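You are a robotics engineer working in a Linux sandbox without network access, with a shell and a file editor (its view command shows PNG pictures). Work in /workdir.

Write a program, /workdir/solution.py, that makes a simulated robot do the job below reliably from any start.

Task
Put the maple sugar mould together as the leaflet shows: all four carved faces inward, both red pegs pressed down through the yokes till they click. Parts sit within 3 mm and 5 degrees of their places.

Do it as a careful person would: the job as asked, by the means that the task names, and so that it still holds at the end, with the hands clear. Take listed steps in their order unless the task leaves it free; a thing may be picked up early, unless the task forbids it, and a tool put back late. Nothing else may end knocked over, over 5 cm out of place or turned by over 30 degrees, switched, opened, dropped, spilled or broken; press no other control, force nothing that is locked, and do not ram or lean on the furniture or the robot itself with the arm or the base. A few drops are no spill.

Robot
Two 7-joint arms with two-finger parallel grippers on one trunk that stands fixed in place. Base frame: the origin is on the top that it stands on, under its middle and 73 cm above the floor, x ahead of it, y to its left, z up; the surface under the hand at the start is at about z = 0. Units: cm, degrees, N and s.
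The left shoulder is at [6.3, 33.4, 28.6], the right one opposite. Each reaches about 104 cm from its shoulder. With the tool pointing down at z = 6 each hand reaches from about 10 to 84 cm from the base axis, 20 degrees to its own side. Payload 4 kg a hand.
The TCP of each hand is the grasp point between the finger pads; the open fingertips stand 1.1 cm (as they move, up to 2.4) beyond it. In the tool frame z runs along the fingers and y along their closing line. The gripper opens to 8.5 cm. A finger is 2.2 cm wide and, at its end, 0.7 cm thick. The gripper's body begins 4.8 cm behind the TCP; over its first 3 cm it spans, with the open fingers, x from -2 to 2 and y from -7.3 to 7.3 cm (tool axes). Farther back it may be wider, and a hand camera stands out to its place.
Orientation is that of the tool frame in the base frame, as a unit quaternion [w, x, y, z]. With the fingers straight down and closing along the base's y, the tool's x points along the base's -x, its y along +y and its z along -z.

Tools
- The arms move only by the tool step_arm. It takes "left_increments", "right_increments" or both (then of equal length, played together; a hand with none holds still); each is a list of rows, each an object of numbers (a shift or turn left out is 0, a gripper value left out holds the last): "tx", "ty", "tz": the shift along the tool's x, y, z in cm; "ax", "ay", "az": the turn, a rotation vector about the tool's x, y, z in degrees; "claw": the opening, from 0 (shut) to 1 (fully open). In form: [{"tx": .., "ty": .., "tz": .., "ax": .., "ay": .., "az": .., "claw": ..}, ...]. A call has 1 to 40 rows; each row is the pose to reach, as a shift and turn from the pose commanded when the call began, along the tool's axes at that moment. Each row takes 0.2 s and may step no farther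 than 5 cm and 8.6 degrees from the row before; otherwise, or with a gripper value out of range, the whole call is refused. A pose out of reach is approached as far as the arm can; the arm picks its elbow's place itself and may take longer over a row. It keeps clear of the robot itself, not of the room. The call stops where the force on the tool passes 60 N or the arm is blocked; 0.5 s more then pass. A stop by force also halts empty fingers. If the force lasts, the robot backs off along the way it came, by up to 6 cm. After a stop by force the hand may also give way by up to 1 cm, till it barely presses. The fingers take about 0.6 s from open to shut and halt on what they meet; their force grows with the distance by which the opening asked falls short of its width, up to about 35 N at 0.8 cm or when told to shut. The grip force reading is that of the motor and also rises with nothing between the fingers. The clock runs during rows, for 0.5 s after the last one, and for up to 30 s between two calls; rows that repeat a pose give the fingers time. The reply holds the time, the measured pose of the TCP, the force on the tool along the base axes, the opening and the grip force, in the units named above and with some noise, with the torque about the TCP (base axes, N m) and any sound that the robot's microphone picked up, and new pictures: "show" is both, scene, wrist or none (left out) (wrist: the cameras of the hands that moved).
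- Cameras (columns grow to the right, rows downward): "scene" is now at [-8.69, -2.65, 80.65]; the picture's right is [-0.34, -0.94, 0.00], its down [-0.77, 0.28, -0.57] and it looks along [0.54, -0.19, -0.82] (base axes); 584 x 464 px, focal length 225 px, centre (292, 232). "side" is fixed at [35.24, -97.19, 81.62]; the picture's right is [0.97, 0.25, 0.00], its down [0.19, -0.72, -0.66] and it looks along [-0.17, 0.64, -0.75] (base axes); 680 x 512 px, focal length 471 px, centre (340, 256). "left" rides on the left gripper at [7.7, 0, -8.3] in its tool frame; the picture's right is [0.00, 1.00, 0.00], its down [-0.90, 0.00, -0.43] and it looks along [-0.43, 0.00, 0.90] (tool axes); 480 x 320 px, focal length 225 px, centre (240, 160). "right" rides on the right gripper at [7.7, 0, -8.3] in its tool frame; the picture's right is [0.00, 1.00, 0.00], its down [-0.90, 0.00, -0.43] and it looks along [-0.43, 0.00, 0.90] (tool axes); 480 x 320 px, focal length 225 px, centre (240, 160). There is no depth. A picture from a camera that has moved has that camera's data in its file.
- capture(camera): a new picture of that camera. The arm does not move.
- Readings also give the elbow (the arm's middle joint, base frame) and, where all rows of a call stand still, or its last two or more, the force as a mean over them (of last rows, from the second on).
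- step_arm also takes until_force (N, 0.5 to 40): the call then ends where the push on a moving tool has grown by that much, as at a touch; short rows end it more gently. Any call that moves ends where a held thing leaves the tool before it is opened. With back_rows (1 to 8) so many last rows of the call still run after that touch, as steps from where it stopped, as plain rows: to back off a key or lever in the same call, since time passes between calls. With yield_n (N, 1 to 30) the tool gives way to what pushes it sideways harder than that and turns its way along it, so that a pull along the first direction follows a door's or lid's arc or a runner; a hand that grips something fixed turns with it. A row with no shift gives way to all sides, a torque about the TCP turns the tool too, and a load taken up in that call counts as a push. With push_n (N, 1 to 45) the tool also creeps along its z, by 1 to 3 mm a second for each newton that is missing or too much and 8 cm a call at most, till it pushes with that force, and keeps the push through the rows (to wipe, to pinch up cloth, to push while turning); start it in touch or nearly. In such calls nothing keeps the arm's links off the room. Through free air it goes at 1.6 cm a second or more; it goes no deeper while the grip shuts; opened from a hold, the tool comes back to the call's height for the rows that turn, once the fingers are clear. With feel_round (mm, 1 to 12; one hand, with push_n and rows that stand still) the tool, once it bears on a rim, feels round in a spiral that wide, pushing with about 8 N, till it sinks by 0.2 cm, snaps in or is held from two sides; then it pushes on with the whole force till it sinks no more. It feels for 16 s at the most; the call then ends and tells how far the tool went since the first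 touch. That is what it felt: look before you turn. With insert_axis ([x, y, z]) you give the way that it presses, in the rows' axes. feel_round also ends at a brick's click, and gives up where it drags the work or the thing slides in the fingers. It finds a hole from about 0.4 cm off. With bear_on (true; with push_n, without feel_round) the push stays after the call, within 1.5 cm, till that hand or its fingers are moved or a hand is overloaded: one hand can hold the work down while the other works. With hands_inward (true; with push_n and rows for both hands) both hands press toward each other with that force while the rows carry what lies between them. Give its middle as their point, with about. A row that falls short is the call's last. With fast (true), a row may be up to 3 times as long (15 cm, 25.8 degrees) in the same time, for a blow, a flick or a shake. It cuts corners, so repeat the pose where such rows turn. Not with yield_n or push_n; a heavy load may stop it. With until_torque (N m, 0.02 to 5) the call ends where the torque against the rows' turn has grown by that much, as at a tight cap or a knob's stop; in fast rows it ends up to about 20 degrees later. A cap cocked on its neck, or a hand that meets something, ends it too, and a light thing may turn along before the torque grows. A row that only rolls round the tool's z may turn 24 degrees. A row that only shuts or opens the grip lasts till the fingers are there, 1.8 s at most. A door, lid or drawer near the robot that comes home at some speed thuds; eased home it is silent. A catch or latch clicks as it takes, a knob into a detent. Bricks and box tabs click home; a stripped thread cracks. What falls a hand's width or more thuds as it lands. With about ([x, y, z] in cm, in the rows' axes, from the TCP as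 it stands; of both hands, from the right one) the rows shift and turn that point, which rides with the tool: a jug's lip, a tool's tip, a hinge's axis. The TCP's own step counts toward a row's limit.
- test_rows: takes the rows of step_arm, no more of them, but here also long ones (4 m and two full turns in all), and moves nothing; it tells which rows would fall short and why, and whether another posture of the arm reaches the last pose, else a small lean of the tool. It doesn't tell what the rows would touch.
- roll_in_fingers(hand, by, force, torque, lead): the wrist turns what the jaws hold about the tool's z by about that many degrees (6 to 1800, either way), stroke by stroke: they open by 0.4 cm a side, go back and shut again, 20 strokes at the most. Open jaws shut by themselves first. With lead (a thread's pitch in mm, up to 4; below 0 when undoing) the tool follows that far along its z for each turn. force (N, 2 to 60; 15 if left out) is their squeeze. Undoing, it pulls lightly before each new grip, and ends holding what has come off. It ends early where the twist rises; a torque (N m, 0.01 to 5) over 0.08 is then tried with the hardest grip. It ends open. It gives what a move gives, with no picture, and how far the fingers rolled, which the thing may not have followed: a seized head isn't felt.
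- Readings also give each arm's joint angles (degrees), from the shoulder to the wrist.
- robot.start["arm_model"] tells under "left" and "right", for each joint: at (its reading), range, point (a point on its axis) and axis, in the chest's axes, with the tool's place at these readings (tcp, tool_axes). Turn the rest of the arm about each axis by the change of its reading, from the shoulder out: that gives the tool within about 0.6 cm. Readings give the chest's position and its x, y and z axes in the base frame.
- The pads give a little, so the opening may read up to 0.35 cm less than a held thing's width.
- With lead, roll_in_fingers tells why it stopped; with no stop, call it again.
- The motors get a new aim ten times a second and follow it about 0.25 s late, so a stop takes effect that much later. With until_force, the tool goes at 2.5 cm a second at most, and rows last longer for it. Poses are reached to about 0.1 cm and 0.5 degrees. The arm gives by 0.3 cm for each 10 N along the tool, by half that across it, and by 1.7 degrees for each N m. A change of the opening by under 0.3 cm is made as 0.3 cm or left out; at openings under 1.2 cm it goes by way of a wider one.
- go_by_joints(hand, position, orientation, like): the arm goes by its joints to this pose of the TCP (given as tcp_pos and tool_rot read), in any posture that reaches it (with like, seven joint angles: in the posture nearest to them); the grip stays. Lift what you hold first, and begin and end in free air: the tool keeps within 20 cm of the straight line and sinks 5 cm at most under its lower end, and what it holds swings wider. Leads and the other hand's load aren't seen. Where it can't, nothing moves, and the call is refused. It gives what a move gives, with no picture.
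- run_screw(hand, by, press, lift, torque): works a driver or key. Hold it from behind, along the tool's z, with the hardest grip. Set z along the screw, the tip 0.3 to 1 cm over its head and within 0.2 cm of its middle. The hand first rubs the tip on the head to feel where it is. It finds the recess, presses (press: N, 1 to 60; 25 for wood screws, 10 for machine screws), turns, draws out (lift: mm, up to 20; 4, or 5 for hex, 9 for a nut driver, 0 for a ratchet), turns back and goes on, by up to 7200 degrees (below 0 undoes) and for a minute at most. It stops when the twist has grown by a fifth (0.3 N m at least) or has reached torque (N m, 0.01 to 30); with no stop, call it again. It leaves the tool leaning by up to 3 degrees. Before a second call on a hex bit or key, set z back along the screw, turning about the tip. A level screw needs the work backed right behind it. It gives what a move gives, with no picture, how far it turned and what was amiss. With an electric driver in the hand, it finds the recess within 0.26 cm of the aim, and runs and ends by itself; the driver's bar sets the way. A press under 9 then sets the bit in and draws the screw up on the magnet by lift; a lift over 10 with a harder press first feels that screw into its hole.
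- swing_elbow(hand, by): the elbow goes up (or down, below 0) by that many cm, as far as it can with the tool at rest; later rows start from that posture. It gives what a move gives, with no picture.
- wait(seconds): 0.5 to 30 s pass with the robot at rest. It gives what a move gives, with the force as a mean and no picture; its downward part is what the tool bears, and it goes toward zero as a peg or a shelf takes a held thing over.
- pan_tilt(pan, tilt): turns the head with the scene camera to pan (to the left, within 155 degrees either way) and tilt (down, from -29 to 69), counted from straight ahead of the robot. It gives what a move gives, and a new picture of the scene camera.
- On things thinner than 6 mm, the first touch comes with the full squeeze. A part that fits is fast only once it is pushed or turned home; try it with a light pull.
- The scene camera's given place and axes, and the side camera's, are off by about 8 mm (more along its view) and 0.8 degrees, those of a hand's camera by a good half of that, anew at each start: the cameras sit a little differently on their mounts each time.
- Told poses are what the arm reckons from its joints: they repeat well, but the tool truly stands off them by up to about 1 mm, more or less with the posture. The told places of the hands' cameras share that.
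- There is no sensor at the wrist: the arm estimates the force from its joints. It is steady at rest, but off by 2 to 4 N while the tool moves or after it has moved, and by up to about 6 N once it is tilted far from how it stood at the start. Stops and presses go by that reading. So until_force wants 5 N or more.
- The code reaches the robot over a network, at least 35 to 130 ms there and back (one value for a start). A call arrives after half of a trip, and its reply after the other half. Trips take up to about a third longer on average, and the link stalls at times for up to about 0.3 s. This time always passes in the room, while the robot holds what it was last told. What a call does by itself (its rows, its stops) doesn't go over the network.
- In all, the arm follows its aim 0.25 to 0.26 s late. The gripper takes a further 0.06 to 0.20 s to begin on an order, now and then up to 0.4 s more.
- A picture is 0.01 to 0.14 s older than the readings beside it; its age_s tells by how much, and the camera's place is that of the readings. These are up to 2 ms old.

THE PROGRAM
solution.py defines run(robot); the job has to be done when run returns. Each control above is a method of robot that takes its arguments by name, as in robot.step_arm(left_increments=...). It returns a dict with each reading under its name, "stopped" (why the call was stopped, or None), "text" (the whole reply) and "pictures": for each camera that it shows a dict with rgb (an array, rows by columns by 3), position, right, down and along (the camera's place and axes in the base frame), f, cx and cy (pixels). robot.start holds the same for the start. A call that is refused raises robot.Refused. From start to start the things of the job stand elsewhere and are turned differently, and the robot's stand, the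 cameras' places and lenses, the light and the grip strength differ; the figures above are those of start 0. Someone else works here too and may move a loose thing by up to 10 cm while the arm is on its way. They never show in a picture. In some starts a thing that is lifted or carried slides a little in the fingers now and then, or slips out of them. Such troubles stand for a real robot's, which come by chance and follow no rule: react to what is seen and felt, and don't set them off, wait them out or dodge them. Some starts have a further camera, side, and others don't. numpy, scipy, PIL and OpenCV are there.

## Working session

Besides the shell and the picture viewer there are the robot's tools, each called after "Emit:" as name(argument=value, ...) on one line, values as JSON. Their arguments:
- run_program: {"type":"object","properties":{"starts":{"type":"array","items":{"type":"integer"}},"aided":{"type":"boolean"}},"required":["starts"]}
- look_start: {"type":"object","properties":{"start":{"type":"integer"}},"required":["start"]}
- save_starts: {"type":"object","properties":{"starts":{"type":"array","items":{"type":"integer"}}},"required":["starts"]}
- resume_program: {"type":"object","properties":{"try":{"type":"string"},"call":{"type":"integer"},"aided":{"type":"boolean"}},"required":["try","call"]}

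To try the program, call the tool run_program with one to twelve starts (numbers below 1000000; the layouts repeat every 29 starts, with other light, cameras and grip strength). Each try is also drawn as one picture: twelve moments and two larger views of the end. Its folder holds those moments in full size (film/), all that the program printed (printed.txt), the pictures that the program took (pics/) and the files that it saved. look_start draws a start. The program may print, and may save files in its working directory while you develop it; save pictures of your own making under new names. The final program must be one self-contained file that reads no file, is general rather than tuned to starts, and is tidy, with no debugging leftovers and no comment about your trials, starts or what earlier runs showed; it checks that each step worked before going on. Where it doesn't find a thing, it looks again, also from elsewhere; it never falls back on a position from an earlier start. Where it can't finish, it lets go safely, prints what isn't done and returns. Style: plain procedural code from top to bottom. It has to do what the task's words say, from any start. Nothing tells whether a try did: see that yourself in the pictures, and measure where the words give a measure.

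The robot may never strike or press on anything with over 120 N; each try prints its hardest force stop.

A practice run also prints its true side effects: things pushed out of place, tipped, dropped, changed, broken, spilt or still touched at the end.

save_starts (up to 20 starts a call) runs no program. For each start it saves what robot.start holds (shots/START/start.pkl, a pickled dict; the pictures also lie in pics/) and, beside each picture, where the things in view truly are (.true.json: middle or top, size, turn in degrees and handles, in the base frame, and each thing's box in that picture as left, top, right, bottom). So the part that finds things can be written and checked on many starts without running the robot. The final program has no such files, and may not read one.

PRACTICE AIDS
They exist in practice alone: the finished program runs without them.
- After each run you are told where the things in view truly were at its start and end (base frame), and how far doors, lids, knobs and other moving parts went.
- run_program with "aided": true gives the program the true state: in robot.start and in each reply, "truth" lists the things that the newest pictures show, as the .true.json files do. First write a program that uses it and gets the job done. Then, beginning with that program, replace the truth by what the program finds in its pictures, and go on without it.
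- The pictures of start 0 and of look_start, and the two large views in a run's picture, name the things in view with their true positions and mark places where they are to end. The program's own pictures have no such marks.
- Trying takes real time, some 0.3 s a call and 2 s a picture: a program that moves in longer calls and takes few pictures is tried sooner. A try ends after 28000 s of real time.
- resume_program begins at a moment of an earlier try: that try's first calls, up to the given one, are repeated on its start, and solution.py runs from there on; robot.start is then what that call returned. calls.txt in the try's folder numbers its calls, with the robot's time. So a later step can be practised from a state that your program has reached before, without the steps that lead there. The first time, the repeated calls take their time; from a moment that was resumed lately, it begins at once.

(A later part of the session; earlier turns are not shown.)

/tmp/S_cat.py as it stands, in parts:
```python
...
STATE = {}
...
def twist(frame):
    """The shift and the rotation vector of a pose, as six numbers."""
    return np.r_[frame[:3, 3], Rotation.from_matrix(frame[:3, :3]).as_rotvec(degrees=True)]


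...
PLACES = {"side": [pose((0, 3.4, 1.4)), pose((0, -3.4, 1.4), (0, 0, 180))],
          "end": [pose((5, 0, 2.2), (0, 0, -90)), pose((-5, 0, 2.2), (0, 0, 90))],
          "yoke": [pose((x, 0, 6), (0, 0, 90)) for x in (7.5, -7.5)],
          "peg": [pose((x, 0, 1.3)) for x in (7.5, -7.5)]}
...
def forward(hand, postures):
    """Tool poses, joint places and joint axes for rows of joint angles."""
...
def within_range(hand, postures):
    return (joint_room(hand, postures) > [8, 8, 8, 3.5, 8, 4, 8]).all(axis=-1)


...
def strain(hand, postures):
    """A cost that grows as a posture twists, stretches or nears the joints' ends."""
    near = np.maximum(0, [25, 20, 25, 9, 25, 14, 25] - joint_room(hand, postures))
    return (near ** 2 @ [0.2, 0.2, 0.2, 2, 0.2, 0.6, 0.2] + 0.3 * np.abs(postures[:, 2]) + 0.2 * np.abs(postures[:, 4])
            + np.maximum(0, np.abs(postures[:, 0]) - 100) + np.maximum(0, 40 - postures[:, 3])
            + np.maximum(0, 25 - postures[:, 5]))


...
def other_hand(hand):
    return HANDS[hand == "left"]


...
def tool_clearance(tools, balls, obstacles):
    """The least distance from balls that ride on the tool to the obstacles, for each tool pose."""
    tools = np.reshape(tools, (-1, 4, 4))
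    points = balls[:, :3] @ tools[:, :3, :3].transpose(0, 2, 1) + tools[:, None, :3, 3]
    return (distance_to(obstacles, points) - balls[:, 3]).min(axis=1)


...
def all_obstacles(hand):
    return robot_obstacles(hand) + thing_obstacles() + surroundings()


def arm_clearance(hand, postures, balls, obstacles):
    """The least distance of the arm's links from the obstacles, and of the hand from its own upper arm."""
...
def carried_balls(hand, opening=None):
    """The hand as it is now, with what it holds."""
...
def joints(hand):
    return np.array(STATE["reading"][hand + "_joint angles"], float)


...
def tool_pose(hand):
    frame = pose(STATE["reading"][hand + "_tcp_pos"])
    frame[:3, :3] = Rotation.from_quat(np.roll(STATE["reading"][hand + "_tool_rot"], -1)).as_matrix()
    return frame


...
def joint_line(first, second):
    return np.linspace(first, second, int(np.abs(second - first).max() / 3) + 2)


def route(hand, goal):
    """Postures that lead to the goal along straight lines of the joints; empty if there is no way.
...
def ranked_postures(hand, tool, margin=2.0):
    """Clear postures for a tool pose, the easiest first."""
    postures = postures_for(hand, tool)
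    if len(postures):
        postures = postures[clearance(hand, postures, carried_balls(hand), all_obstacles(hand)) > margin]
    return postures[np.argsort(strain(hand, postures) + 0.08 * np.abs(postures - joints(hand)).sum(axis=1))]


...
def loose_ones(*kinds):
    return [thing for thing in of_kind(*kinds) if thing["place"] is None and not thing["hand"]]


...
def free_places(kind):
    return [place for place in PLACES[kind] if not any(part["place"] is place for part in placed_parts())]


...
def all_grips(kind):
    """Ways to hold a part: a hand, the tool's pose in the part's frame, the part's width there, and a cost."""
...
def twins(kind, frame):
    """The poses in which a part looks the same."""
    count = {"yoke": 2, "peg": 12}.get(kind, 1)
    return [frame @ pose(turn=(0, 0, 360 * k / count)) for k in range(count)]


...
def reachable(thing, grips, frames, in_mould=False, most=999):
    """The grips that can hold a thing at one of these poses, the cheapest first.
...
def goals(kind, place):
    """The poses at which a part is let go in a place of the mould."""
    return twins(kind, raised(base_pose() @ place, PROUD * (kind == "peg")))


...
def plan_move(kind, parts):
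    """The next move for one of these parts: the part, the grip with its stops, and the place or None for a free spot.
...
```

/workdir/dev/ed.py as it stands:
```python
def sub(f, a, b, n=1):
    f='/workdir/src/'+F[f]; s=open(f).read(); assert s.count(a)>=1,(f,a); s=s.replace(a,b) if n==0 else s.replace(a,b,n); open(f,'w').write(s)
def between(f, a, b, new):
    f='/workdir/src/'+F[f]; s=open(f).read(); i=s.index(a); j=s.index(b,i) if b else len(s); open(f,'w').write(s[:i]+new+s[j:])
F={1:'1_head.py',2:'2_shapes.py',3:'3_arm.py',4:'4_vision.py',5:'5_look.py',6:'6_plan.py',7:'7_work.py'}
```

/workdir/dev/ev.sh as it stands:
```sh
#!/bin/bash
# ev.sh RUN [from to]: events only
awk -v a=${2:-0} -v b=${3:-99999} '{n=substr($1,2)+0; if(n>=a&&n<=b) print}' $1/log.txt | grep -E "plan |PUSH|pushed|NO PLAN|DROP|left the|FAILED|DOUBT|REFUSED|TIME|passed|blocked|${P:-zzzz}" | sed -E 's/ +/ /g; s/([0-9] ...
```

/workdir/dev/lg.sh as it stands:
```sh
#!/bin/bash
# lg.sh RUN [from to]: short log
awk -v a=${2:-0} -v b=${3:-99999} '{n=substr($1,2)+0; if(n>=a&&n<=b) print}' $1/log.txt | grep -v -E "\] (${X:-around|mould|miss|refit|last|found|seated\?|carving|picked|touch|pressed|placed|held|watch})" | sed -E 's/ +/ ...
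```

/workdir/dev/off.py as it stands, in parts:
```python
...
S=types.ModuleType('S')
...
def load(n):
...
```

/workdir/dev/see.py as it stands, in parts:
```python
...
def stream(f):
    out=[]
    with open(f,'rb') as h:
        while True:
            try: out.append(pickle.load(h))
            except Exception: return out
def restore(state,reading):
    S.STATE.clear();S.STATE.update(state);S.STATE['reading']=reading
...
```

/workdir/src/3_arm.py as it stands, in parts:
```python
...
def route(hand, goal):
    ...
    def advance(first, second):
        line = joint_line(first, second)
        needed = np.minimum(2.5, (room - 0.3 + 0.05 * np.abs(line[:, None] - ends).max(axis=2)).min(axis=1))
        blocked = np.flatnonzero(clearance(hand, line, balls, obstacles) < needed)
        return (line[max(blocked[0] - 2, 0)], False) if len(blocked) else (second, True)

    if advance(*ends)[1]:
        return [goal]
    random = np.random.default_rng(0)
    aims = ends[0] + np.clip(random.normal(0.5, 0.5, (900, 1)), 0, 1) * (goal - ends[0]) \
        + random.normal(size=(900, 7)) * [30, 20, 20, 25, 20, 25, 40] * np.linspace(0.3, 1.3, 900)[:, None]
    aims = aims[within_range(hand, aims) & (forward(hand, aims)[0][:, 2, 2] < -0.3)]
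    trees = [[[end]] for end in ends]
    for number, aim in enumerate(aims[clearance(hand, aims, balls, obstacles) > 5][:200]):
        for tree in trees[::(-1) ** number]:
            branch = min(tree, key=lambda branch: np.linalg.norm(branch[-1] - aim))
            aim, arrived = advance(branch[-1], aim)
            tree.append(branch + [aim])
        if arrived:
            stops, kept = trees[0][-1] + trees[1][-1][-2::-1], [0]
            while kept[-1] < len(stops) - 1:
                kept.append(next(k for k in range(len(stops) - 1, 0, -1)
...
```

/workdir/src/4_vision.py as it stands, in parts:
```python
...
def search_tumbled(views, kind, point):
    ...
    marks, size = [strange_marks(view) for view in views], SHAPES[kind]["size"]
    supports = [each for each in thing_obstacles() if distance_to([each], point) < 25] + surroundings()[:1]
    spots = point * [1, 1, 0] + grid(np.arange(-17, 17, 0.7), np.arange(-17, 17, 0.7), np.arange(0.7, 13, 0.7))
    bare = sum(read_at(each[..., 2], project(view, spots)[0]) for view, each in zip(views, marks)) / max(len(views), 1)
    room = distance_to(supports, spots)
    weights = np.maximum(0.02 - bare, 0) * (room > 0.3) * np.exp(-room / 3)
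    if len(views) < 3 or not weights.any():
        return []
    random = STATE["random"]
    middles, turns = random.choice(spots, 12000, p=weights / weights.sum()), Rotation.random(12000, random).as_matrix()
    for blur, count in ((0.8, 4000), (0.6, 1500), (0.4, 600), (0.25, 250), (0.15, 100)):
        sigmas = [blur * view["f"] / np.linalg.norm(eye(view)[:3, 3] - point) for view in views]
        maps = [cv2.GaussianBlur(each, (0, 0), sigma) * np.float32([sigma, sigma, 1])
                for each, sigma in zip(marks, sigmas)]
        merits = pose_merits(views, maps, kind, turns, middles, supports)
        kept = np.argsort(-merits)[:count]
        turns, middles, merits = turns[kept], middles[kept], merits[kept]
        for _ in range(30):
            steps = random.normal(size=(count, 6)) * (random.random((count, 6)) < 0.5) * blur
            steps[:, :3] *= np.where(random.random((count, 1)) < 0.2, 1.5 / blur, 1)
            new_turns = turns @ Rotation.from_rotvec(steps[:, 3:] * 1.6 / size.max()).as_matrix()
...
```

View /tmp/a.png

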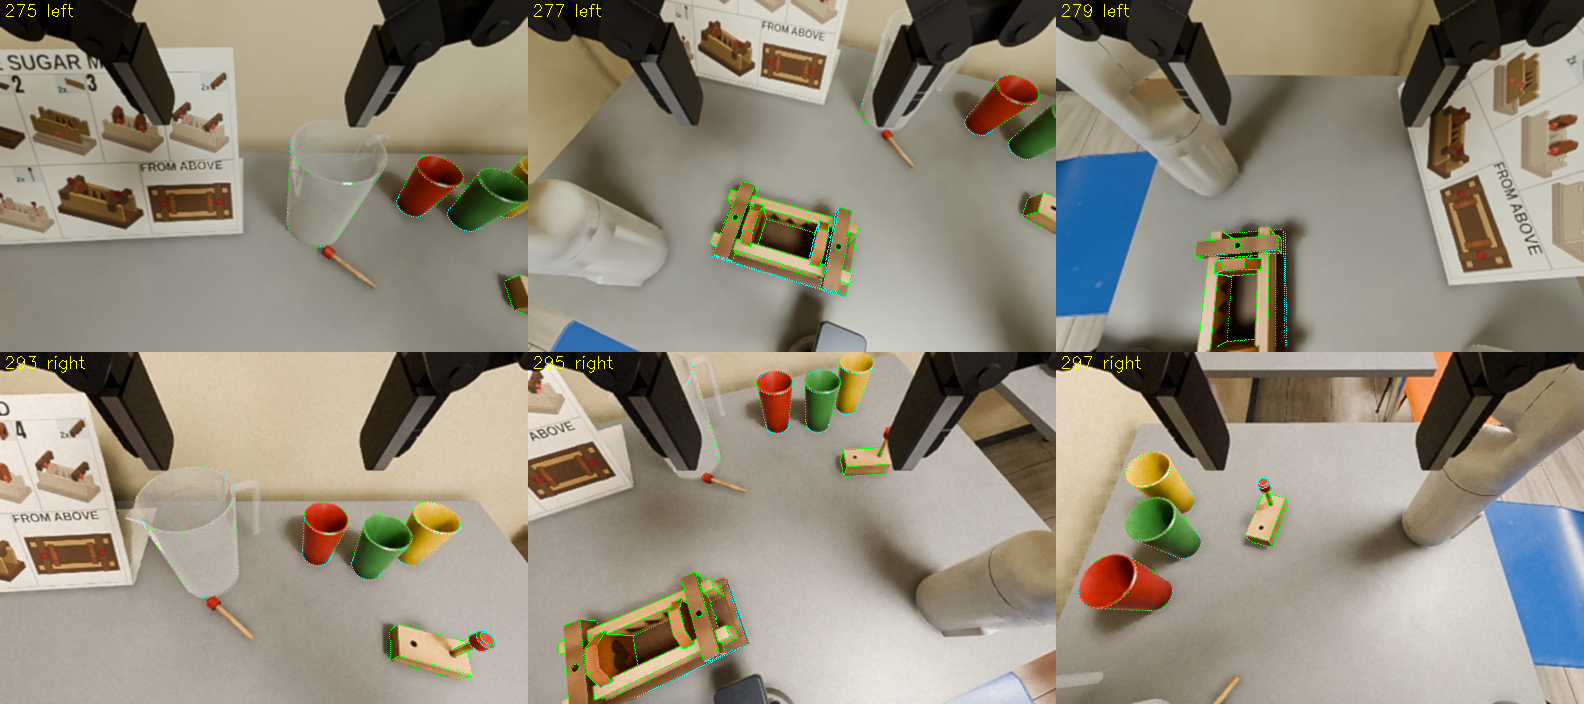

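```bash
cd /workdir && grep -h "found peg" runs/01[1-6]*/log.txt | awk '$NF>0.01{printf "%.2f\n",$NF}' | sort -n | uniq -c | awk '{printf "%s:%s ",$2,$1}'; echo; grep "found peg" runs/01[1-6]*/log.txt | awk '$NF>0.42 && $NF<0.72' | sed -E 's/ +/ /g; s/([0-9]\.[0-9][0-9])[0-9]+/\1/g; s/runs.//; s/.log.txt//' | cut -c1-130; P="found peg|refit peg" dev/ev.sh runs/016_start5 330 620; cat dev/tum.py | head -24
```

```text
0.36:1 0.37:1 0.38:3 0.39:5 0.40:2 0.41:1 0.42:2 0.43:2 0.44:1 0.46:1 0.48:1 0.49:1 0.51:1 0.65:1 0.71:1 0.72:3 0.73:2 0.74:2 0.75:1 0.76:5 0.77:5 0.78:1 0.79:4 0.80:1 0.82:1 0.85:3 0.87:2 
016_start24:[353 832s] found peg [30.23 -1.58 1.64] [ 33.92 -9.30 0.57 -83.05 52.96 90.02] 0.65
016_start5:[427 1021s] found peg [ 39.89 -20.63 1.64] [ 34.41 -27.16 0.71 -36.69 81.50 38.53] 0.71
016_start8:[467 1291s] found peg [ 4.55 -72.62 1.35] [ 10.37 -67.80 5.79 131.83 45.85 -79.25] 0.49
016_start8:[535 1520s] found peg [ 35.81 -38.25 6.4 ] [ 34.43 -32.75 -0.14 26.68 35.20 -70.88] 0.46
016_start8:[711 2110s] found peg [ 35.78 -38.26 6.38 ] [ 34.45 -32.68 -0.10 27.22 35.38 -71.61] 0.47
016_start8:[781 2336s] found peg [ 34.65 -33.48 12.50] [ 35.35 -36.16 4.19 -16.50 12.56 104.48] 0.42
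016_start8:[809 2429s] found peg [48.50 47.19 7.02 ] [ 47.88 39.05 4.33 -52.21 57.51 72.39] 0.50
016_start8:[850 2562s] found peg [ 35.77 -38.23 6.40] [ 34.43 -32.80 -0.17 26.24 34.62 -71.00] 0.43
016_start8:[920 2793s] found peg [ 3.82 -74.43 1.05] [ 9.30 -68.01 2.32 109.42 49.21 -89.76] 0.42
016_start8:[949 2881s] found peg [ 35.78 -38.26 6.37] [ 34.41 -32.72 -0.14 26.82 35.39 -70.86] 0.43
[354 788s] found peg [ 41.1 -22.9 1.6] [ 36.7 -30.2 0.4 -42.7 77.2 46.5] 0.7
[354 788s] found peg [20.6 0.6 10.0] [ 20.6 0.5 1.2 0.0 0.0 -86.4] 0.0
[382 876s] found peg [20.6 0.5 9.9 ] [ 20.6 0.5 1.2 0.0 0.0 -86.3] 0.0
[382 876s] found peg [ 41.1 -22.9 1.6] [ 36.8 -30.2 0.4 -42.7 76.9 46.7] 0.7
[382 876s] NO PLAN peg
[382 876s] PUSH left [ 39.6 -28.9 3.6 -168.7 -22.2 -45.2] [-2.5 9.5 0. ] False
[387 900s] refit peg [ 0.0 0.0 0.0 -0.0 0. 0.0] 0.6 47.0
[390 913s] pushed [-2.5 9.4 0.0] [ 2. -1. 1.]
[391 914s] FAILED
[427 1021s] found peg [ 39.8 -20.6 1.6] [ 34.4 -27.1 0.7 -36.6 81.5 38.5] 0.7
[427 1021s] found peg [20.6 0.6 10.3] [ 20.6 0.5 1.2 0.0 0.0 -86.3] 0.0
[455 1098s] found peg [ 39.9 -20.6 1.4] [ 34.3 -27.0 0.3 -35.5 79.3 38.9] 0.7
[455 1098s] found peg [20.5 0.6 10.0] [ 20.6 0.6 1.2 0.0 0.0 -86.3] 0.0
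[455 1098s] NO PLAN peg
[455 1098s] PUSH right [ 38.8 -24.9 3.4 68.8 166.2 -0. ] [-4.1 4.1 0. ] False
[459 1116s] refit peg [ 0.0 -0.0 0.0 -0.3 0. 0.0] 0.8 110.0
[462 1127s] pushed [-4.2 4.1 0.1 ] [-0.8 -2.3 1. ]
[463 1128s] FAILED
[499 1248s] found peg [ 36.6 -18.1 1.5] [ 33.3 -26.0 0.4 -48.9 74.8 53.1] 0.7
[499 1248s] found peg [20.6 0.6 10.3] [ 20.6 0.5 1.2 0.0 0.0 -86.3] 0.0
[520 1335s] found peg [ 36.6 -18.1 1.4] [ 33.0 -25.9 0.2 -47.1 74.6 52.0] 0.7
[520 1335s] found peg [20.6 0.5 9.9] [ 20.6 0.5 1.3 0.1 0.0 -86.3] 0.0
[520 1335s] plan peg left 17.5 [-1.6 0. 8.6 0. 90. 0. ] stage [ 15.2 -18. 0.3 0. 85.5 0. ]
[525 1362s] refit peg [ 0.0 -0.1 0.0 -0.2 0. 0.0] 0.7 117.7
[527 1366s] refit peg [-0.0 -0.0 -0.0 -0.0 0. 0.0] 0.7 108.3
[529 1369s] refit peg [-0.0 -0.0 -0.0 -0.0 0. 0.0] 0.6 121.4
[543 1400s] refit peg [ 0.0 -0.0 0.1 -0.3 0. 0.0] 0.6 114.8
[543 1400s] plan peg left 126.6 [ -1.6 0. 9.7 0. 135. 0. ] mould [ 19.6 15.5 1.9 0.1 0.0 -146.1]
[547 1411s] refit peg [ 0.0 0.1 0.0 0.6 0. -0.0] 0.5 117.6
[549 1415s] refit peg [-0.0 0.0 -0.0 0.2 0. -0.0] 0.6 122.6
[551 1417s] refit peg [ 0.0 -0.0 0.0 -0.1 0. 0.0] 0.6 125.8
# tum.py RUN call kind : general search on the pictures of the look-round that ends at that call
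import sys; sys.path.insert(0,'/workdir/dev')
from see import *
import copy
def look_round_views(run,end):
    P=stream(run+'/pics.pkl'); ST=stream(run+'/states.pkl'); i=max(k for k,p in enumerate(P) if p[0]<=end); j=i
    while j>0 and len(P[j-1][4]['shunned'])==len(P[i][4]['shunned']) and i-j<24 and P[j][0]-P[j-1][0]<5: j-=1
    restore(copy.deepcopy(ST[min(P[i][0],len(ST)-1)]),P[i][3]); V=[]
    for n,hand,pic,reading,state in P[j:i+1]:
        S.STATE['reading']=reading; V.append(S.make_view(hand,pic))
    S.fit(V,[(t,S.NUDGED) for t in S.of_kind('base')+S.loose_ones(*S.LOOSE) if t['pose'][2,2]>.99])
    return V
if __name__=='__main__':
    run,end,kind=sys.argv[1],int(sys.argv[2]),sys.argv[3]
    V=look_round_views(run,end); ref=[t for t in S.loose_ones(kind) if t['pose'][2,2]<.9]; S.forget(ref)
    spot=S.STATE['spot'] if len(sys.argv)<5 else np.array([float(sys.argv[4]),float(sys.argv[5]),0])
    print(len(V),spot,[S.twist(t['pose']) for t in ref]); t0=time.time()
    F=S.search_tumbled(V,kind,spot); print(f'{time.time()-t0:.0f}s')
    for t in F: print(round(t['match'],2),int(t['count']),S.twist(t['pose']))
    best=S.best_of(F,1)[0]; S.STATE['things'].append(best); c=S.apply(best['pose'],(0,0,S.SHAPES[kind]['size'][2]/2))
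    ims=[]
    for v in sorted((v for v in V if S.is_in_sight(v,c[None],[])[0]),key=lambda v:np.linalg.norm(S.eye(v)[:3,3]-c))[:6]:
        im=draw(v,[best],sc=2.5,cover=False); u=S.project(v,c)[0]; x,y=int((479-u[0])*2.5),int((319-u[1])*2.5); im=np.pad(im,((150,150),(170,170),(0,0))); ims.append(im[y:y+300,x:x+340])
    sheet(ims,3,'/tmp/a.png')
```

```bash
cd /workdir && X="around|watch|held|found|carving|seated" W=190 dev/lg.sh runs/016_start13 195 275 | head -50; X="around|watch|held|found|carving|seated" W=190 dev/lg.sh runs/016_start1 300 360 | head -30
```

```text
[195 435s] plan yoke right 29.520 [ 5.45 0. 3.186 -180. 0. 0. ] mould [19.189 12.536 5.991 0.009 -0.078 78.788]
[199 449s] refit yoke [-0.161 -0.001 -0. 0. 0. 0.282] 0.940 179.300
[201 454s] refit yoke [-0.05 0.01 -0. 0. -0.001 -0.195] 0.817 179.200
[203 456s] refit yoke [-0.033 -0.002 -0. 0. -0. 0.013] 0.594 125.800
[203 456s] DOUBT yoke 0.594 125.800
[204 457s] picked [-0.039 0.028 -0.06 0.058 0.003 0.114] 2.000
[212 475s] mould [((0.82), 567), ((0.97), 558), ((0.89), 367), ((0.75), 129), ((0.89), 206), ((0.95), 215)] [ 0.089 -0.005 -0.122 0.002 -0.155 0.017]
[212 475s] miss [ 0.045 0.096 -4.08 -0.073 -0.189 0.907]
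[215 477s] mould [((0.84), 540), ((0.95), 412), ((0.92), 287), ((0.75), 140), ((0.93), 178), ((0.92), 195)] [ 0.073 -0.01 -0.11 -0.006 -0.253 -0. ]
[215 477s] miss [-0.019 -0.013 -0.675 0.197 0.122 -0.213]
[218 479s] mould [((0.84), 534), ((0.94), 371), ((0.93), 266), ((0.78), 140), ((0.92), 173), ((0.96), 183)] [ 0.058 -0.007 -0.09 0.003 -0.237 0.005]
[218 479s] miss [ 0.002 0.033 -0.393 -0.091 -0.231 -0.125]
[219 480s] last [ 0. -0.015 -0.023 -0.092 -0.231 0.374]
[220 482s] STOP row 10 (right hand)
[221 490s] felt -0.670 [ 2.6 -0.1 0.8]
[225 493s] mould [((0.86), 494), ((0.96), 299), ((0.94), 285), ((0.78), 141), ((0.92), 144), ((0.96), 139)] [ 0.048 -0.014 -0.079 -0. -0.183 0.044]
[225 493s] down 0 [0.014 0.07 0.047 0.149 0.38 0.44 ] 0.087 [ 1.4 -0.2 5. ]
[230 497s] plan yoke left 80.409 [ 5.886 0. 3.129 178.46 -0. -23.495] mould [33.775 9.687 6.001 0.002 -0.073 78.753]
[235 519s] FAILED
[236 522s] plan yoke left 123.932 [ 5.143 0. 4.26 173.867 -0. -46.587] mould [ 33.775 9.687 6.001 0.077 0.002 -101.247]
[238 527s] FAILED
[239 530s] plan yoke left 158.470 [ 5.492 0. 3.992 166.298 -0. -68.883] mould [ 33.775 9.687 6.001 0.077 0.002 -101.247]
[241 536s] FAILED
[242 539s] plan yoke left 160.409 [ -5.886 0. 3.129 0. 165. 0. ] mould [ 33.775 9.687 6.001 0.077 0.002 -101.247]
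[244 544s] FAILED
[245 548s] plan yoke left 161.096 [ -5.492 0. 3.992 -166.298 0. -68.883] mould [33.775 9.687 6.001 0.002 -0.073 78.753]
[247 553s] FAILED
[248 555s] plan yoke left 164.115 [ 6.643 0. 2.96 173.867 -0. -46.587] mould [ 33.775 9.687 6.001 0.077 0.002 -101.247]
[250 561s] FAILED
[251 564s] plan yoke left 170.201 [ 5.143 0. 4.26 173.867 -0. -46.587] mould [33.775 9.687 6.001 0.002 -0.073 78.753]
[253 569s] FAILED
[254 572s] plan yoke left 174.869 [ -6.91 0. 2.343 -155.885 0. -90. ] mould [33.775 9.687 6.001 0.002 -0.073 78.753]
[256 577s] FAILED
[257 580s] plan yoke left 194.253 [ 5.76 0. 3.643 -0. -120. -0. ] mould [ 33.775 9.687 6.001 0.077 0.002 -101.247]
[259 584s] FAILED
[260 587s] plan yoke right 200.218 [ -5.492 0. 3.992 0. 135. 0. ] mould [33.775 9.687 6.001 0.002 -0.073 78.753]
[264 602s] refit yoke [ 0.102 0.151 0. -0. 0. -0.217] 0.949 158.900
[266 606s] refit yoke [ 0.053 -0.025 0. 0. -0. -0.1 ] 0.899 170.100
[268 608s] refit yoke [0.043 0.003 0.001 0. 0.001 0.072] 0.712 173.600
[269 609s] picked [-0.031 -0.042 0.062 0.045 -0.045 -0.028] 2.000
[272 614s] FAILED
[273 622s] plan yoke right 140.389 [ -5.558 0. 4.014 0. 135.045 0. ] mould [33.775 9.687 6.001 0.002 -0.073 78.753]
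[275 623s] REFUSED go_by_joints it found no way there; nothing moved [ 39.1 -57.1 -83. 126.2 -13.6 83. 77.5] [ 1.08 -22.97 -25.949 118.717 -15.286 61.455 -31.42 ]
[301 724s] mould [((0.79), 434), ((0.87), 612), ((0.78), 596), ((0.7), 217), ((0.54), 166)] [ 0.016 0.024 -0.01 -0.004 -0.067 0.069]
[301 724s] miss [ 0.011 0.016 -0.475 0.187 0.173 -0.082]
[302 727s] last [-0.055 -0.037 0.026 -0.495 -0.097 -0.086]
[304 735s] STOP row 22 (right hand)
[306 735s] mould [((0.79), 490), ((0.79), 539), ((0.72), 370), ((0.65), 209), ((0.35), 65)] [ 0.027 0.024 0.034 -0.003 -0.05 0.025]
[306 735s] down 0 [0.047 0.026 0.217 0.407 0.211 0.57 ] 0.233 [0.3 0.5 2.5]
[311 740s] plan yoke left 21.212 [ 5.45 0. 3.186 -180. 0. 0. ] mould [28.356 10.496 5.977 -0.032 -0.039 58.954]
[314 759s] FAILED
[315 764s] plan yoke left 44.265 [ -4.3 0. 4.486 0. 180. 0. ] mould [ 28.356 10.496 5.977 0.045 -0.037 -121.046]
[316 770s] FAILED
[317 775s] plan yoke left 64.132 [ -5.45 0. 3.186 0. 180. 0. ] mould [28.356 10.496 5.977 -0.032 -0.039 58.954]
[318 780s] FAILED
[319 785s] plan yoke right 72.845 [ 5.886 0. 3.129 178.46 -0. -23.495] mould [15.504 18.232 5.965 -0.032 -0.039 58.954]
[322 798s] refit yoke [ 0.002 0.107 -0. -0. -0. 0.018] 0.944 181.100
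[324 802s] refit yoke [-0.03 0.007 0. 0. -0.001 -0.001] 0.966 180.100
[326 805s] refit yoke [-0.041 0.014 0. -0. 0. -0.018] 0.939 179.000
[327 806s] picked [ 0.028 -0.036 -0.037 -0.071 0.007 0.005] 1.990
[335 826s] SLID [-0.08 0.014 -0.049 -0.005 1.831 0.002] 0.695 0.695 289.800 1
[335 826s] mould [((0.67), 478), ((0.91), 475), ((0.83), 356), ((0.69), 113), ((0.79), 83), ((0.77), 289)] [-0.006 0.012 0.006 -0.006 -0.002 -0.003]
[335 826s] miss [-0.332 0.13 -3.744 -0.063 2.009 1.053]
[338 828s] mould [((0.56), 465), ((0.84), 403), ((0.77), 223), ((0.0), 21), ((0.8), 159), ((0.85), 269)] [ 0.024 0.017 -0.024 -0.005 0.035 0.025]
[338 828s] miss [ 0.043 0.024 -0.649 -0.068 -0.05 -0.388]
[341 830s] mould [((0.58), 462), ((0.83), 374), ((0.78), 213), ((0.44), 44), ((0.85), 146), ((0.87), 268)] [-0.019 0.019 0.013 -0.003 -0.009 0.025]
[341 830s] miss [ 0.022 -0.005 -0.417 0.399 -0.088 -0.456]
[342 831s] last [ 0.064 -0.012 0.016 0.024 0.034 0.117]
[344 835s] STOP row 5 (right hand)
[346 835s] SLID [ 0.136 0.017 -0.03 0.001 -4.493 0.085] 0.751 0.751 294.900 1
[346 835s] mould [((0.54), 450), ((0.83), 321), ((0.83), 198), ((0.52), 59), ((0.85), 131), ((0.82), 293)] [ 0.006 0.016 -0.008 0.001 -0.028 0.086]
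[346 835s] down 0 [0.045 0.203 1.37 0.429 4.354 0.427] 1.803 [-0.5 0.7 0. ]
[349 837s] mould [((0.6), 465), ((0.84), 398), ((0.78), 223), ((0.21), 32), ((0.8), 159), ((0.86), 297)] [ 0.02 0.012 -0.021 -0.006 -0.078 0.069]
```

```bash
cd /workdir && sed -n 228,240p runs/016_start13/calls.txt | cut -c1-220; sed -n 310,320p runs/016_start1/calls.txt | cut -c1-200; cat > /tmp/rt.py <<'E'
import sys; sys.path.insert(0,'/workdir/dev')
from see import *
run,n,hand=sys.argv[1],int(sys.argv[2]),sys.argv[3]
P=stream(run+'/pics.pkl'); ST=stream(run+'/states.pkl')
p=max((p for p in P if p[0]<=n),key=lambda p:p[0]); restore(ST[n],dict(p[3]))
o=S.other_hand(hand)
for parked in (0,1):
    if parked: S.STATE['reading'][o+'_joint angles']=S.STATE['park'][o]
    q=S.joints(hand); B=S.carried_balls(hand); O=S.all_obstacles(hand)
    print('pic',p[0],'parked',parked,q,S.twist(S.tool_pose(hand)).round(0),'room',S.tool_clearance(S.forward(hand,q)[0],B,O),S.arm_clearance(hand,[q],B,O), 'route park',len(S.route(hand,S.STATE['park'][hand])),'other',len(S.route(o,S.STATE['park'][o])),S.joints(o))
print(S.STATE['park'])
E
OMP_NUM_THREADS=1 python3 /tmp/rt.py runs/016_start13 235 left; OMP_NUM_THREADS=1 python3 /tmp/rt.py runs/016_start1 314 left
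```

```text
228 497.1 s step_arm
229 497.1 s capture
230 497.2 s capture
231 500.5 s step_arm
232 507.5 s go_by_joints
233 511.1 s go_by_joints
234 515.8 s go_by_joints
235 518.8 s go_by_joints
236 521.7 s step_arm
237 524.2 s step_arm
238 527.3 s go_by_joints
239 530.3 s step_arm
240 532.8 s step_arm
310 739.7 s capture
311 739.8 s capture
312 745.4 s step_arm
313 752.8 s go_by_joints
314 759.1 s go_by_joints
315 764.4 s step_arm
316 769.5 s step_arm
317 775.0 s step_arm
318 780.0 s step_arm
319 785.4 s step_arm
320 790.7 s step_arm
pic 230 parked 0 [ -2.   35.5 -62.6  81.1  16.3  95.5 -49.1] [  34.   10.   30. -174.   17.   31.] room [4.493] [2.769] route park 1 other 0 [72.9 37.5 -2.5 82.3  1.7 60.4  3.6]
pic 230 parked 1 [ -2.   35.5 -62.6  81.1  16.3  95.5 -49.1] [  34.   10.   30. -174.   17.   31.] room [7.913] [4.76] route park 1 other 1 [ -35.427   -2.303    0.141  100.857    0.004   81.453 -129.43 ]
{'left': array([ -35.457,   -2.275,    0.14 ,  100.836,    0.003,   81.436, -129.4  ]), 'right': array([ -35.427,   -2.303,    0.141,  100.857,    0.004,   81.453, -129.43 ])}
pic 311 parked 0 [ -1.4  23.7 -45.   88.3   6.   91.7 -32.7] [  33.   14.   30. -175.   18.   30.] room [3.489] [4.427] route park 1 other 0 [ 74.6  32.2  -3.4  83.1   1.7  64.2 -18.5]
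pic 311 parked 1 [ -1.4  23.7 -45.   88.3   6.   91.7 -32.7] [  33.   14.   30. -175.   18.   30.] room [9.482] [5.896] route park 1 other 1 [ -35.475   -2.291    0.15   100.888   -0.      81.408 -129.393]
{'left': array([ -35.387,   -2.288,    0.13 ,  100.869,    0.005,   81.422, -129.463]), 'right': array([ -35.475,   -2.291,    0.15 ,  100.888,   -0.   ,   81.408, -129.393])}
```

```bash
cd /workdir && cat > /tmp/rt.py <<'E'
import sys; sys.path.insert(0,'/workdir/dev')
from see import *
run,n=sys.argv[1],int(sys.argv[2])
P=stream(run+'/pics.pkl'); ST=stream(run+'/states.pkl')
p=max((p for p in P if p[0]<=n),key=lambda p:p[0]); restore(ST[n],dict(p[3]))
for t in S.STATE["things"]:
    if t["place"] is not None: t["place"] = next(q for q in S.PLACES[t["kind"]] if np.allclose(q, t["place"]))
for h in S.HANDS: S.STATE['reading'][h+'_joint angles']=S.STATE['park'][h]; S.STATE['reading'][h+'_width']=3.6
part,g,place=S.plan_move('yoke',S.loose_ones('yoke')); hand=g['hand']; goal=g['stops'][0][1]
B=S.carried_balls(hand); O=S.all_obstacles(hand)
print(hand,goal,S.twist(S.forward(hand,goal)[0][0]),'room',S.tool_clearance(S.forward(hand,goal)[0],B,O),S.arm_clearance(hand,[goal],B,O))
line=S.joint_line(S.joints(hand),goal); print(S.tool_clearance(S.forward(hand,line)[0],B,O).round(0),S.arm_clearance(hand,line,B,O).round(0))
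t0=time.time(); print(len(S.route(hand,goal)),time.time()-t0)
pickle.dump((dict(S.STATE),hand,goal),open(f'/tmp/route_{n}.pkl','wb'))
for q in S.ranked_postures(hand,S.forward(hand,goal)[0][0],1): print(q.round(),S.strain(hand,q[None]).round(),len(S.route(hand,q)))
E
OMP_NUM_THREADS=1 python3 /tmp/rt.py runs/016_start13 230; OMP_NUM_THREADS=1 python3 /tmp/rt.py runs/016_start1 311
```

```text
left [ 99.411  50.066 -13.578  60.181  25.147  77.196  63.265] [ -2.372 -26.069  15.629  -1.383 164.985   0.168] room [0.961] [2.679]
[11. 12. 12. 12. 13. 13. 14. 14. 14. 13. 12. 11. 10.  9.  9.  8.  7.  7.  6.  5.  4.  4.  3.  3.  2.  2.  1.  1.  1.  1.  1.  1.  2.  2.  3.  4.  5.  6.  6.  6.  6.  6.
  7.  8. 10. 11. 13. 12. 11. 11.  8.  6.  4.  2. -0. -2. -4. -6. -6. -6. -4. -6. -5. -4. -1.  1.] [ 7.  7.  7.  7.  7.  7.  7.  7.  7.  7.  7.  7.  7.  7.  7.  7.  7.  7.  7.  7.  7.  6.  6.  6.  6.  6.  6.  6.  6.  6.  6.  6.  6.  6.  6.  6.  6.  5.  5.  5.  5.  5.
  5.  5.  5.  5.  5.  5.  5.  5.  5.  4.  4.  2.  0. -1. -3. -4. -5. -5. -4. -3. -1.  1.  3.  3.]
0 2.678401470184326
left [98.851 38.688 -0.069 79.416  0.053 61.864 96.821] [ -2.474 -20.371  15.687  24.629 178.304  -0.056] room [2.54] [2.537]
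[11. 12. 12. 12. 12. 13. 13. 14. 14. 15. 14. 13. 12. 12. 11. 11. 10. 10.  9.  9.  8.  8.  7.  6.  6.  5.  5.  5.  4.  4.  4.  3.  3.  3.  4.  4.  4.  5.  5.  6.  6.  6.
  5.  5.  5.  5.  5.  5.  6.  7.  8. 10. 11. 13. 14. 16. 15. 13. 11. 10.  8.  6.  5.  3.  2.  2.  1.  1.  0.  1. -0. -1. -1. -0.  1.  2.  3.] [7. 7. 7. 7. 7. 7. 7. 7. 7. 7. 7. 7. 7. 7. 7. 7. 7. 7. 7. 7. 7. 7. 7. 7. 7. 7. 7. 7. 7. 7. 7. 7. 7. 7. 7. 7. 7. 6. 6. 6. 6. 6. 6. 6. 6. 6. 6. 6. 6. 6. 6. 6. 6. 6. 5. 5.
 5. 5. 5. 5. 5. 5. 5. 5. 5. 5. 5. 4. 3. 2. 1. 1. 1. 1. 1. 2. 3.]
0 2.500844955444336
[99. 39. -0. 79.  0. 62. 97.] [0.] 0
[ 90.  40. -15.  79.  11.  63.  89.] [7.] 0
[ 83.  42. -29.  79.  21.  65.  81.] [13.] 0
[108.  39.  15.  80. -11.  63. 105.] [14.] 2
[ 77.  46. -42.  78.  31.  68.  74.] [19.] 3
[ 72.  50. -54.  78.  41.  72.  67.] [24.] 3
[ 69.  55. -64.  78.  49.  77.  62.] [29.] 0
[ 67.  60. -74.  78.  57.  82.  58.] [33.] 2
[ 66.  65. -82.  78.  64.  88.  54.] [38.] 2
[-100.  -41.  151.   80.   21.   64.   83.] [50.] 0
[-106.  -45.  138.   81.   31.   67.   76.] [54.] 0
[-111.  -49.  126.   81.   40.   71.   69.] [57.] 0
[-114.  -54.  115.   81.   49.   76.   63.] [59.] 0
[-117.  -59.  106.   81.   57.   82.   58.] [60.] 0
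[-118.  -65.   97.   81.   64.   88.   54.] [59.] 0
[-92. -39. 165.  80.  11.  62.  91.] [97.] 0
```

```bash
cd /workdir/dev && python3 - <<'E'
from ed import *
between(3,'''    random = np.random.default_rng(0)
    aims = ends''','''    trees = [[[end]] for end in ends]''','''    random = STATE["random"]
    aims = ends[0] + np.clip(random.normal(0.6, 0.7, (2500, 1)), 0, 1) * (goal - ends[0])
    aims += random.normal(size=(2500, 7)) * [30, 20, 20, 25, 20, 25, 40] * random.uniform(0.2, 1.2, (2500, 1))
    aims = aims[within_range(hand, aims) & (forward(hand, aims)[0][:, 2, 2] < -0.3)]
''')
sub(3,"obstacles) > 5][:200]):","obstacles) > 4][:500]):")
E
cat > /tmp/rt2.py <<'E'
import sys; sys.path.insert(0,'/workdir/dev')
from see import *
for n in (230,311):
    st,hand,goal=pickle.load(open(f'/tmp/route_{n}.pkl','rb')); S.STATE.clear(); S.STATE.update(st)
    out=[]
    for k in range(8):
        S.STATE['random']=np.random.default_rng(k); t0=time.time(); r=S.route(hand,goal); out.append(f'{len(r)}/{time.time()-t0:.0f}s')
    print(n,out)
E
cd ..; OMP_NUM_THREADS=1 python3 /tmp/rt2.py
```

```text
230 ['0/9s', '0/6s', '0/7s', '3/6s', '3/4s', '3/6s', '0/7s', '0/6s']
311 ['2/2s', '2/3s', '2/1s', '2/1s', '2/2s', '2/1s', '2/2s', '3/2s']
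```

```bash
cd /workdir && X="around|watch|held|found|carving|seated|mould|miss|last|refit" W=150 dev/lg.sh runs/016_start24 560 720 | head -60; X="around|watch|held|found|carving|mould|miss|last|refit" W=150 dev/lg.sh runs/016_start12 225 330 | head -30
```

```text
[568 1464s] picked [ 0.039 -0.04 0.079 0.012 0.103 0.025] 1.960
[571 1468s] REFUSED go_by_joints it found no way there; nothing moved [ 45.6 23.5 -7.6 116.2 26.2 59.1 34.8] [ 99.971 47.783 38.955 92.58 3.354 100.39
[576 1483s] SLID [-0.207 -0.007 0.223 0.005 0.451 0.026] 0.621 0.621 106.900 1
[584 1491s] STOP row 11 (right hand)
[585 1499s] felt -0.590 [-0.7 2.5 5.9]
[586 1500s] STOP row 4 (right hand)
[588 1500s] down 0 [-0.152 0.168 6.962 0.096 0.038 1.025] 6.964 [-0.8 2.1 3.4]
[596 1508s] STOP row 10 (right hand)
[597 1516s] felt -0.590 [-0.4 2.2 6.3]
[598 1517s] STOP row 5 (right hand)
[600 1517s] down 1 [-0.08 -0.007 6.945 0.093 0.043 -0.223] 6.947 [-0.7 2.6 3.5]
[608 1525s] STOP row 10 (right hand)
[609 1533s] felt -0.630 [-0.5 3.7 7. ]
[610 1535s] STOP row 4 (right hand)
[612 1535s] down 2 [-0.033 -0.013 6.943 0.007 -0.316 0.049] 6.948 [-0.5 3.2 3.7]
[618 1539s] SLID [-0.053 0.018 0.108 -0.02 -1.531 -0.114] 0.650 0.650 106.500 1
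[620 1543s] STOP row 11 (right hand)
[621 1551s] felt -0.800 [-1.3 3.7 5.7]
[622 1553s] STOP row 4 (right hand)
[624 1553s] down 3 [-0.096 -0.026 6.84 0.187 -0.112 -0.057] 6.844 [-0.8 3.5 2.9]
[633 1563s] STOP row 3 (right hand)
[635 1563s] SLID [ 0.129 0.024 -0.073 -0.025 -1.101 -0.152] 0.614 0.614 88.300 1
[635 1563s] down 4 [-0.14 0.08 6.924 0.161 0.614 -0.135] 6.934 [-1.5 2.8 2.6]
[643 1571s] STOP row 11 (right hand)
[644 1579s] felt -0.680 [-0.8 3.4 5.5]
[645 1581s] STOP row 4 (right hand)
[647 1581s] down 5 [-0.043 -0.187 6.939 -0.363 0.01 0.189] 6.946 [-0.1 3.1 1.9]
[655 1589s] STOP row 10 (right hand)
[656 1597s] felt -0.630 [-0.6 2.8 6.4]
[657 1598s] STOP row 4 (right hand)
[659 1598s] down 6 [-0.046 -0.095 6.918 0.22 -0.063 0.395] 6.922 [-0.6 2.8 3.5]
[667 1606s] STOP row 11 (right hand)
[668 1614s] felt -0.730 [-0.8 4. 6.5]
[669 1616s] STOP row 4 (right hand)
[671 1616s] down 7 [-0.138 -0.08 6.937 -0.135 -0.359 -0.481] 6.944 [-1.7 4.2 3.5]
[674 1618s] SLID [ 0.058 0.023 0.005 -0.02 -1.482 -0.124] 0.548 0.548 106.600 85
[680 1632s] STOP row 28 (right hand)
[682 1632s] down 8 [-0.028 0.088 0.192 0.123 0.054 0.255] 0.194 [-1.1 2.1 2.4]
[694 1668s] STOP row 16 (left hand)
[694 1668s] touch 0.570 [ 0.6 -0.1 -0.1]
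[695 1674s] SOUND heard: snap
[695 1674s] pressed 0.080 [-0.3 3. 33.6] True
[713 1744s] cpu 153.848
[238 571s] seated? end [-0.042 -0.043 -0.046 -0.497 -0.014 1.146] 0.881 0.953 844.200
[238 571s] seated? end [-0.014 -0.008 -0.11 -0.117 0.44 0.207] 0.868 0.943 528.900
[253 624s] seated? end [-0.017 -0.025 0.019 -0.294 -0.123 0.93 ] 0.879 0.877 1466.400
[253 624s] seated? end [-0.018 -0.005 0.013 -0.092 0.544 0.112] 0.855 0.850 1269.300
[263 666s] picked [-0.062 -0.003 0.03 0.049 -0.038 0.065] 2.000
[271 684s] SLID [ 0.091 0.008 -0.157 -0.012 0.568 -0.003] 0.743 0.743 240.100 1
[279 692s] STOP row 9 (left hand)
[280 700s] felt -0.630 [ 0.3 -1.4 -1.9]
[284 703s] down 0 [-0.019 0.03 0.137 -0.173 -0.625 0.598] 0.201 [-0.1 0.9 3.5]
[289 708s] seated? end [ 0.127 -0.836 0.045 -6.616 -1.328 -1.779] 0.799 0.866 80.500
[289 708s] seated? end [ 0.034 -0.105 -0.011 -0.937 -0.065 0.177] 0.861 0.833 197.800
[289 708s] seated? yoke [ 0.043 0.116 -0.02 1.681 -0.204 0.484] 0.880 0.905 414.200
[289 708s] NO PLAN yoke
[289 708s] PUSH right [ 46.601 -51.875 2.947 -21.55 163.692 2.837] [-3.598 13.426 0. ] False
[297 748s] pushed [-3.551 13.335 -0.097] [ 0.8 0.1 -0.9]
[298 749s] FAILED
```

```bash
cd /workdir && P="refit|found yoke|around" W=170 dev/ev.sh runs/016_start12 195 370; cat > /tmp/np.py <<'E'
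import sys; sys.path.insert(0,'/workdir/dev')
from see import *
run,n,kind=sys.argv[1],int(sys.argv[2]),sys.argv[3]
P=stream(run+'/pics.pkl'); ST=stream(run+'/states.pkl')
p=max((p for p in P if p[0]<=n),key=lambda p:p[0]); restore(ST[n],dict(p[3]))
for t in S.STATE["things"]:
    if t["place"] is not None: t["place"] = next(q for q in S.PLACES[t["kind"]] if np.allclose(q, t["place"]))
print([(t['kind'],S.twist(t['pose'])[[0,1,2,5]].round(1).tolist()) for t in S.STATE['things'] if t['place'] is None])
for t in S.loose_ones(kind):
    R=S.reachable(t,S.all_grips(kind),S.twins(kind,t['pose'])); print('takes',len(R),[(g['hand'],round(g['cost'])) for g in R[:5]])
    for pl in S.free_places(kind):
        G=S.reachable(t,S.all_grips(kind),S.goals(kind,pl),True); print('gives',len(G),[(g['hand'],round(g['cost']),S.twist(g['tool']).round(1).tolist()) for g in G[:3]])
E
OMP_NUM_THREADS=1 python3 /tmp/np.py runs/016_start12 289 yoke
```

```text
[195 428s] plan yoke right 28.8 [ 5.4 0. 3.1 -180. 0. 0. ] mould [15.5 -2.1 5.9 -0.0 0.0 -6.2]
[199 448s] refit yoke [ 0.0 0.0 -0. -0. -0. 0.1] 0.8 186.1
[199 448s] around [('yoke', (0.8), 206), ('yoke', (0.8), 187)]
[201 452s] refit yoke [ 0.0 0. -0. 0. 0. 0.0] 0.0 179.2
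[201 452s] FAILED
[238 571s] found yoke [((0.9), 1987, [30.3, -32.7, -0.0, 0.0, -0.0, -178.8]), ((0.9), 1099, [44.2, -44.6, 0.0, 0.0, -0.0, -86.7])]
[253 624s] found yoke [((0.9), 1114, [44.3, -44.6, 0.0, 0.0, -0.0, -86.7]), ((0.9), 2672, [30.4, -32.7, -0.0, 0.0, -0.0, -178.8])]
[253 624s] plan yoke left 29.2 [ -5.4 0. 3.1 0. 180. 0. ] mould [ 13.9 -17.1 6.0 -0.0 0.0 -6.2]
[258 658s] refit yoke [ 0.0 0.1 -0. 0. 0. 0.0] 0.9 173.9
[258 658s] around [('block', (0.9), 150), ('yoke', (0.9), 173)]
[260 662s] refit yoke [ 0.0 0.0 -0. 0. 0. 0.0] 0.9 171.1
[262 665s] refit yoke [ 0.0 0.0 -0. -0. -0.0 -0.0] 0.8 124.2
[289 708s] NO PLAN yoke
[289 708s] PUSH right [ 46.6 -51.8 2.9 -21.5 163.6 2.8] [-3.5 13.4 0. ] False
[294 733s] refit yoke [-0.1 -0.0 -0. 0.0 -0.0 -0.1] 0.8 272.5
[297 748s] pushed [-3.5 13.3 -0.0] [ 0.8 0.1 -0.9]
[298 749s] FAILED
[335 860s] found yoke [((0.9), 1963, [41.5, -31.9, -0.0, 0.0, -0.0, -92.8])]
[351 910s] found yoke [((0.9), 2208, [41.5, -31.9, -0.0, 0.0, -0.0, -92.8])]
[351 910s] plan yoke right 22.6 [ -5.4 0. 3.1 -180. 0. 0. ] mould [15.5 -2.0 6. -0.0 0.0 -6.2]
[355 928s] refit yoke [-0.0 -0.0 -0. 0. -0. -0.1] 0.9 132.7
[355 928s] around [('yoke', (0.9), 132)]
[357 932s] refit yoke [-0.0 0.0 -0. -0. -0. -0.0] 0.9 120.3
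[359 934s] refit yoke [-0.0 0.0 -0. -0. -0. 0.0] 0.8 110.4
[('base', [14.8, -9.4, -0.0, -96.3]), ('tumbler', [53.9, -35.0, -0.0, -8.0]), ('tumbler', [50.9, -44.1, 0.0, 25.0]), ('tumbler', [53.9, -53.1, 0.0, -8.1]), ('pitcher', [50.3, -15.0, 0.0, 10.0]), ('leaflet', [49.2, 22.1, 0.0, -91.2]), ('peg', [30.0, -55.7, 0.6, -93.8]), ('block', [30.2, -53.2, 0.0, -93.7]), ('yoke', [44.3, -44.6, 0.0, -86.7]), ('peg', [30.3, -50.7, 0.6, -93.7])]
takes 0 []
gives 120 [('left', 21, [-5.4, 0.0, 3.2, 0.0, 180.0, 0.0]), ('left', 21, [5.4, 0.0, 3.2, -180.0, 0.0, 0.0]), ('left', 21, [-5.4, 0.0, 3.2, -180.0, 0.0, 0.0])]
```

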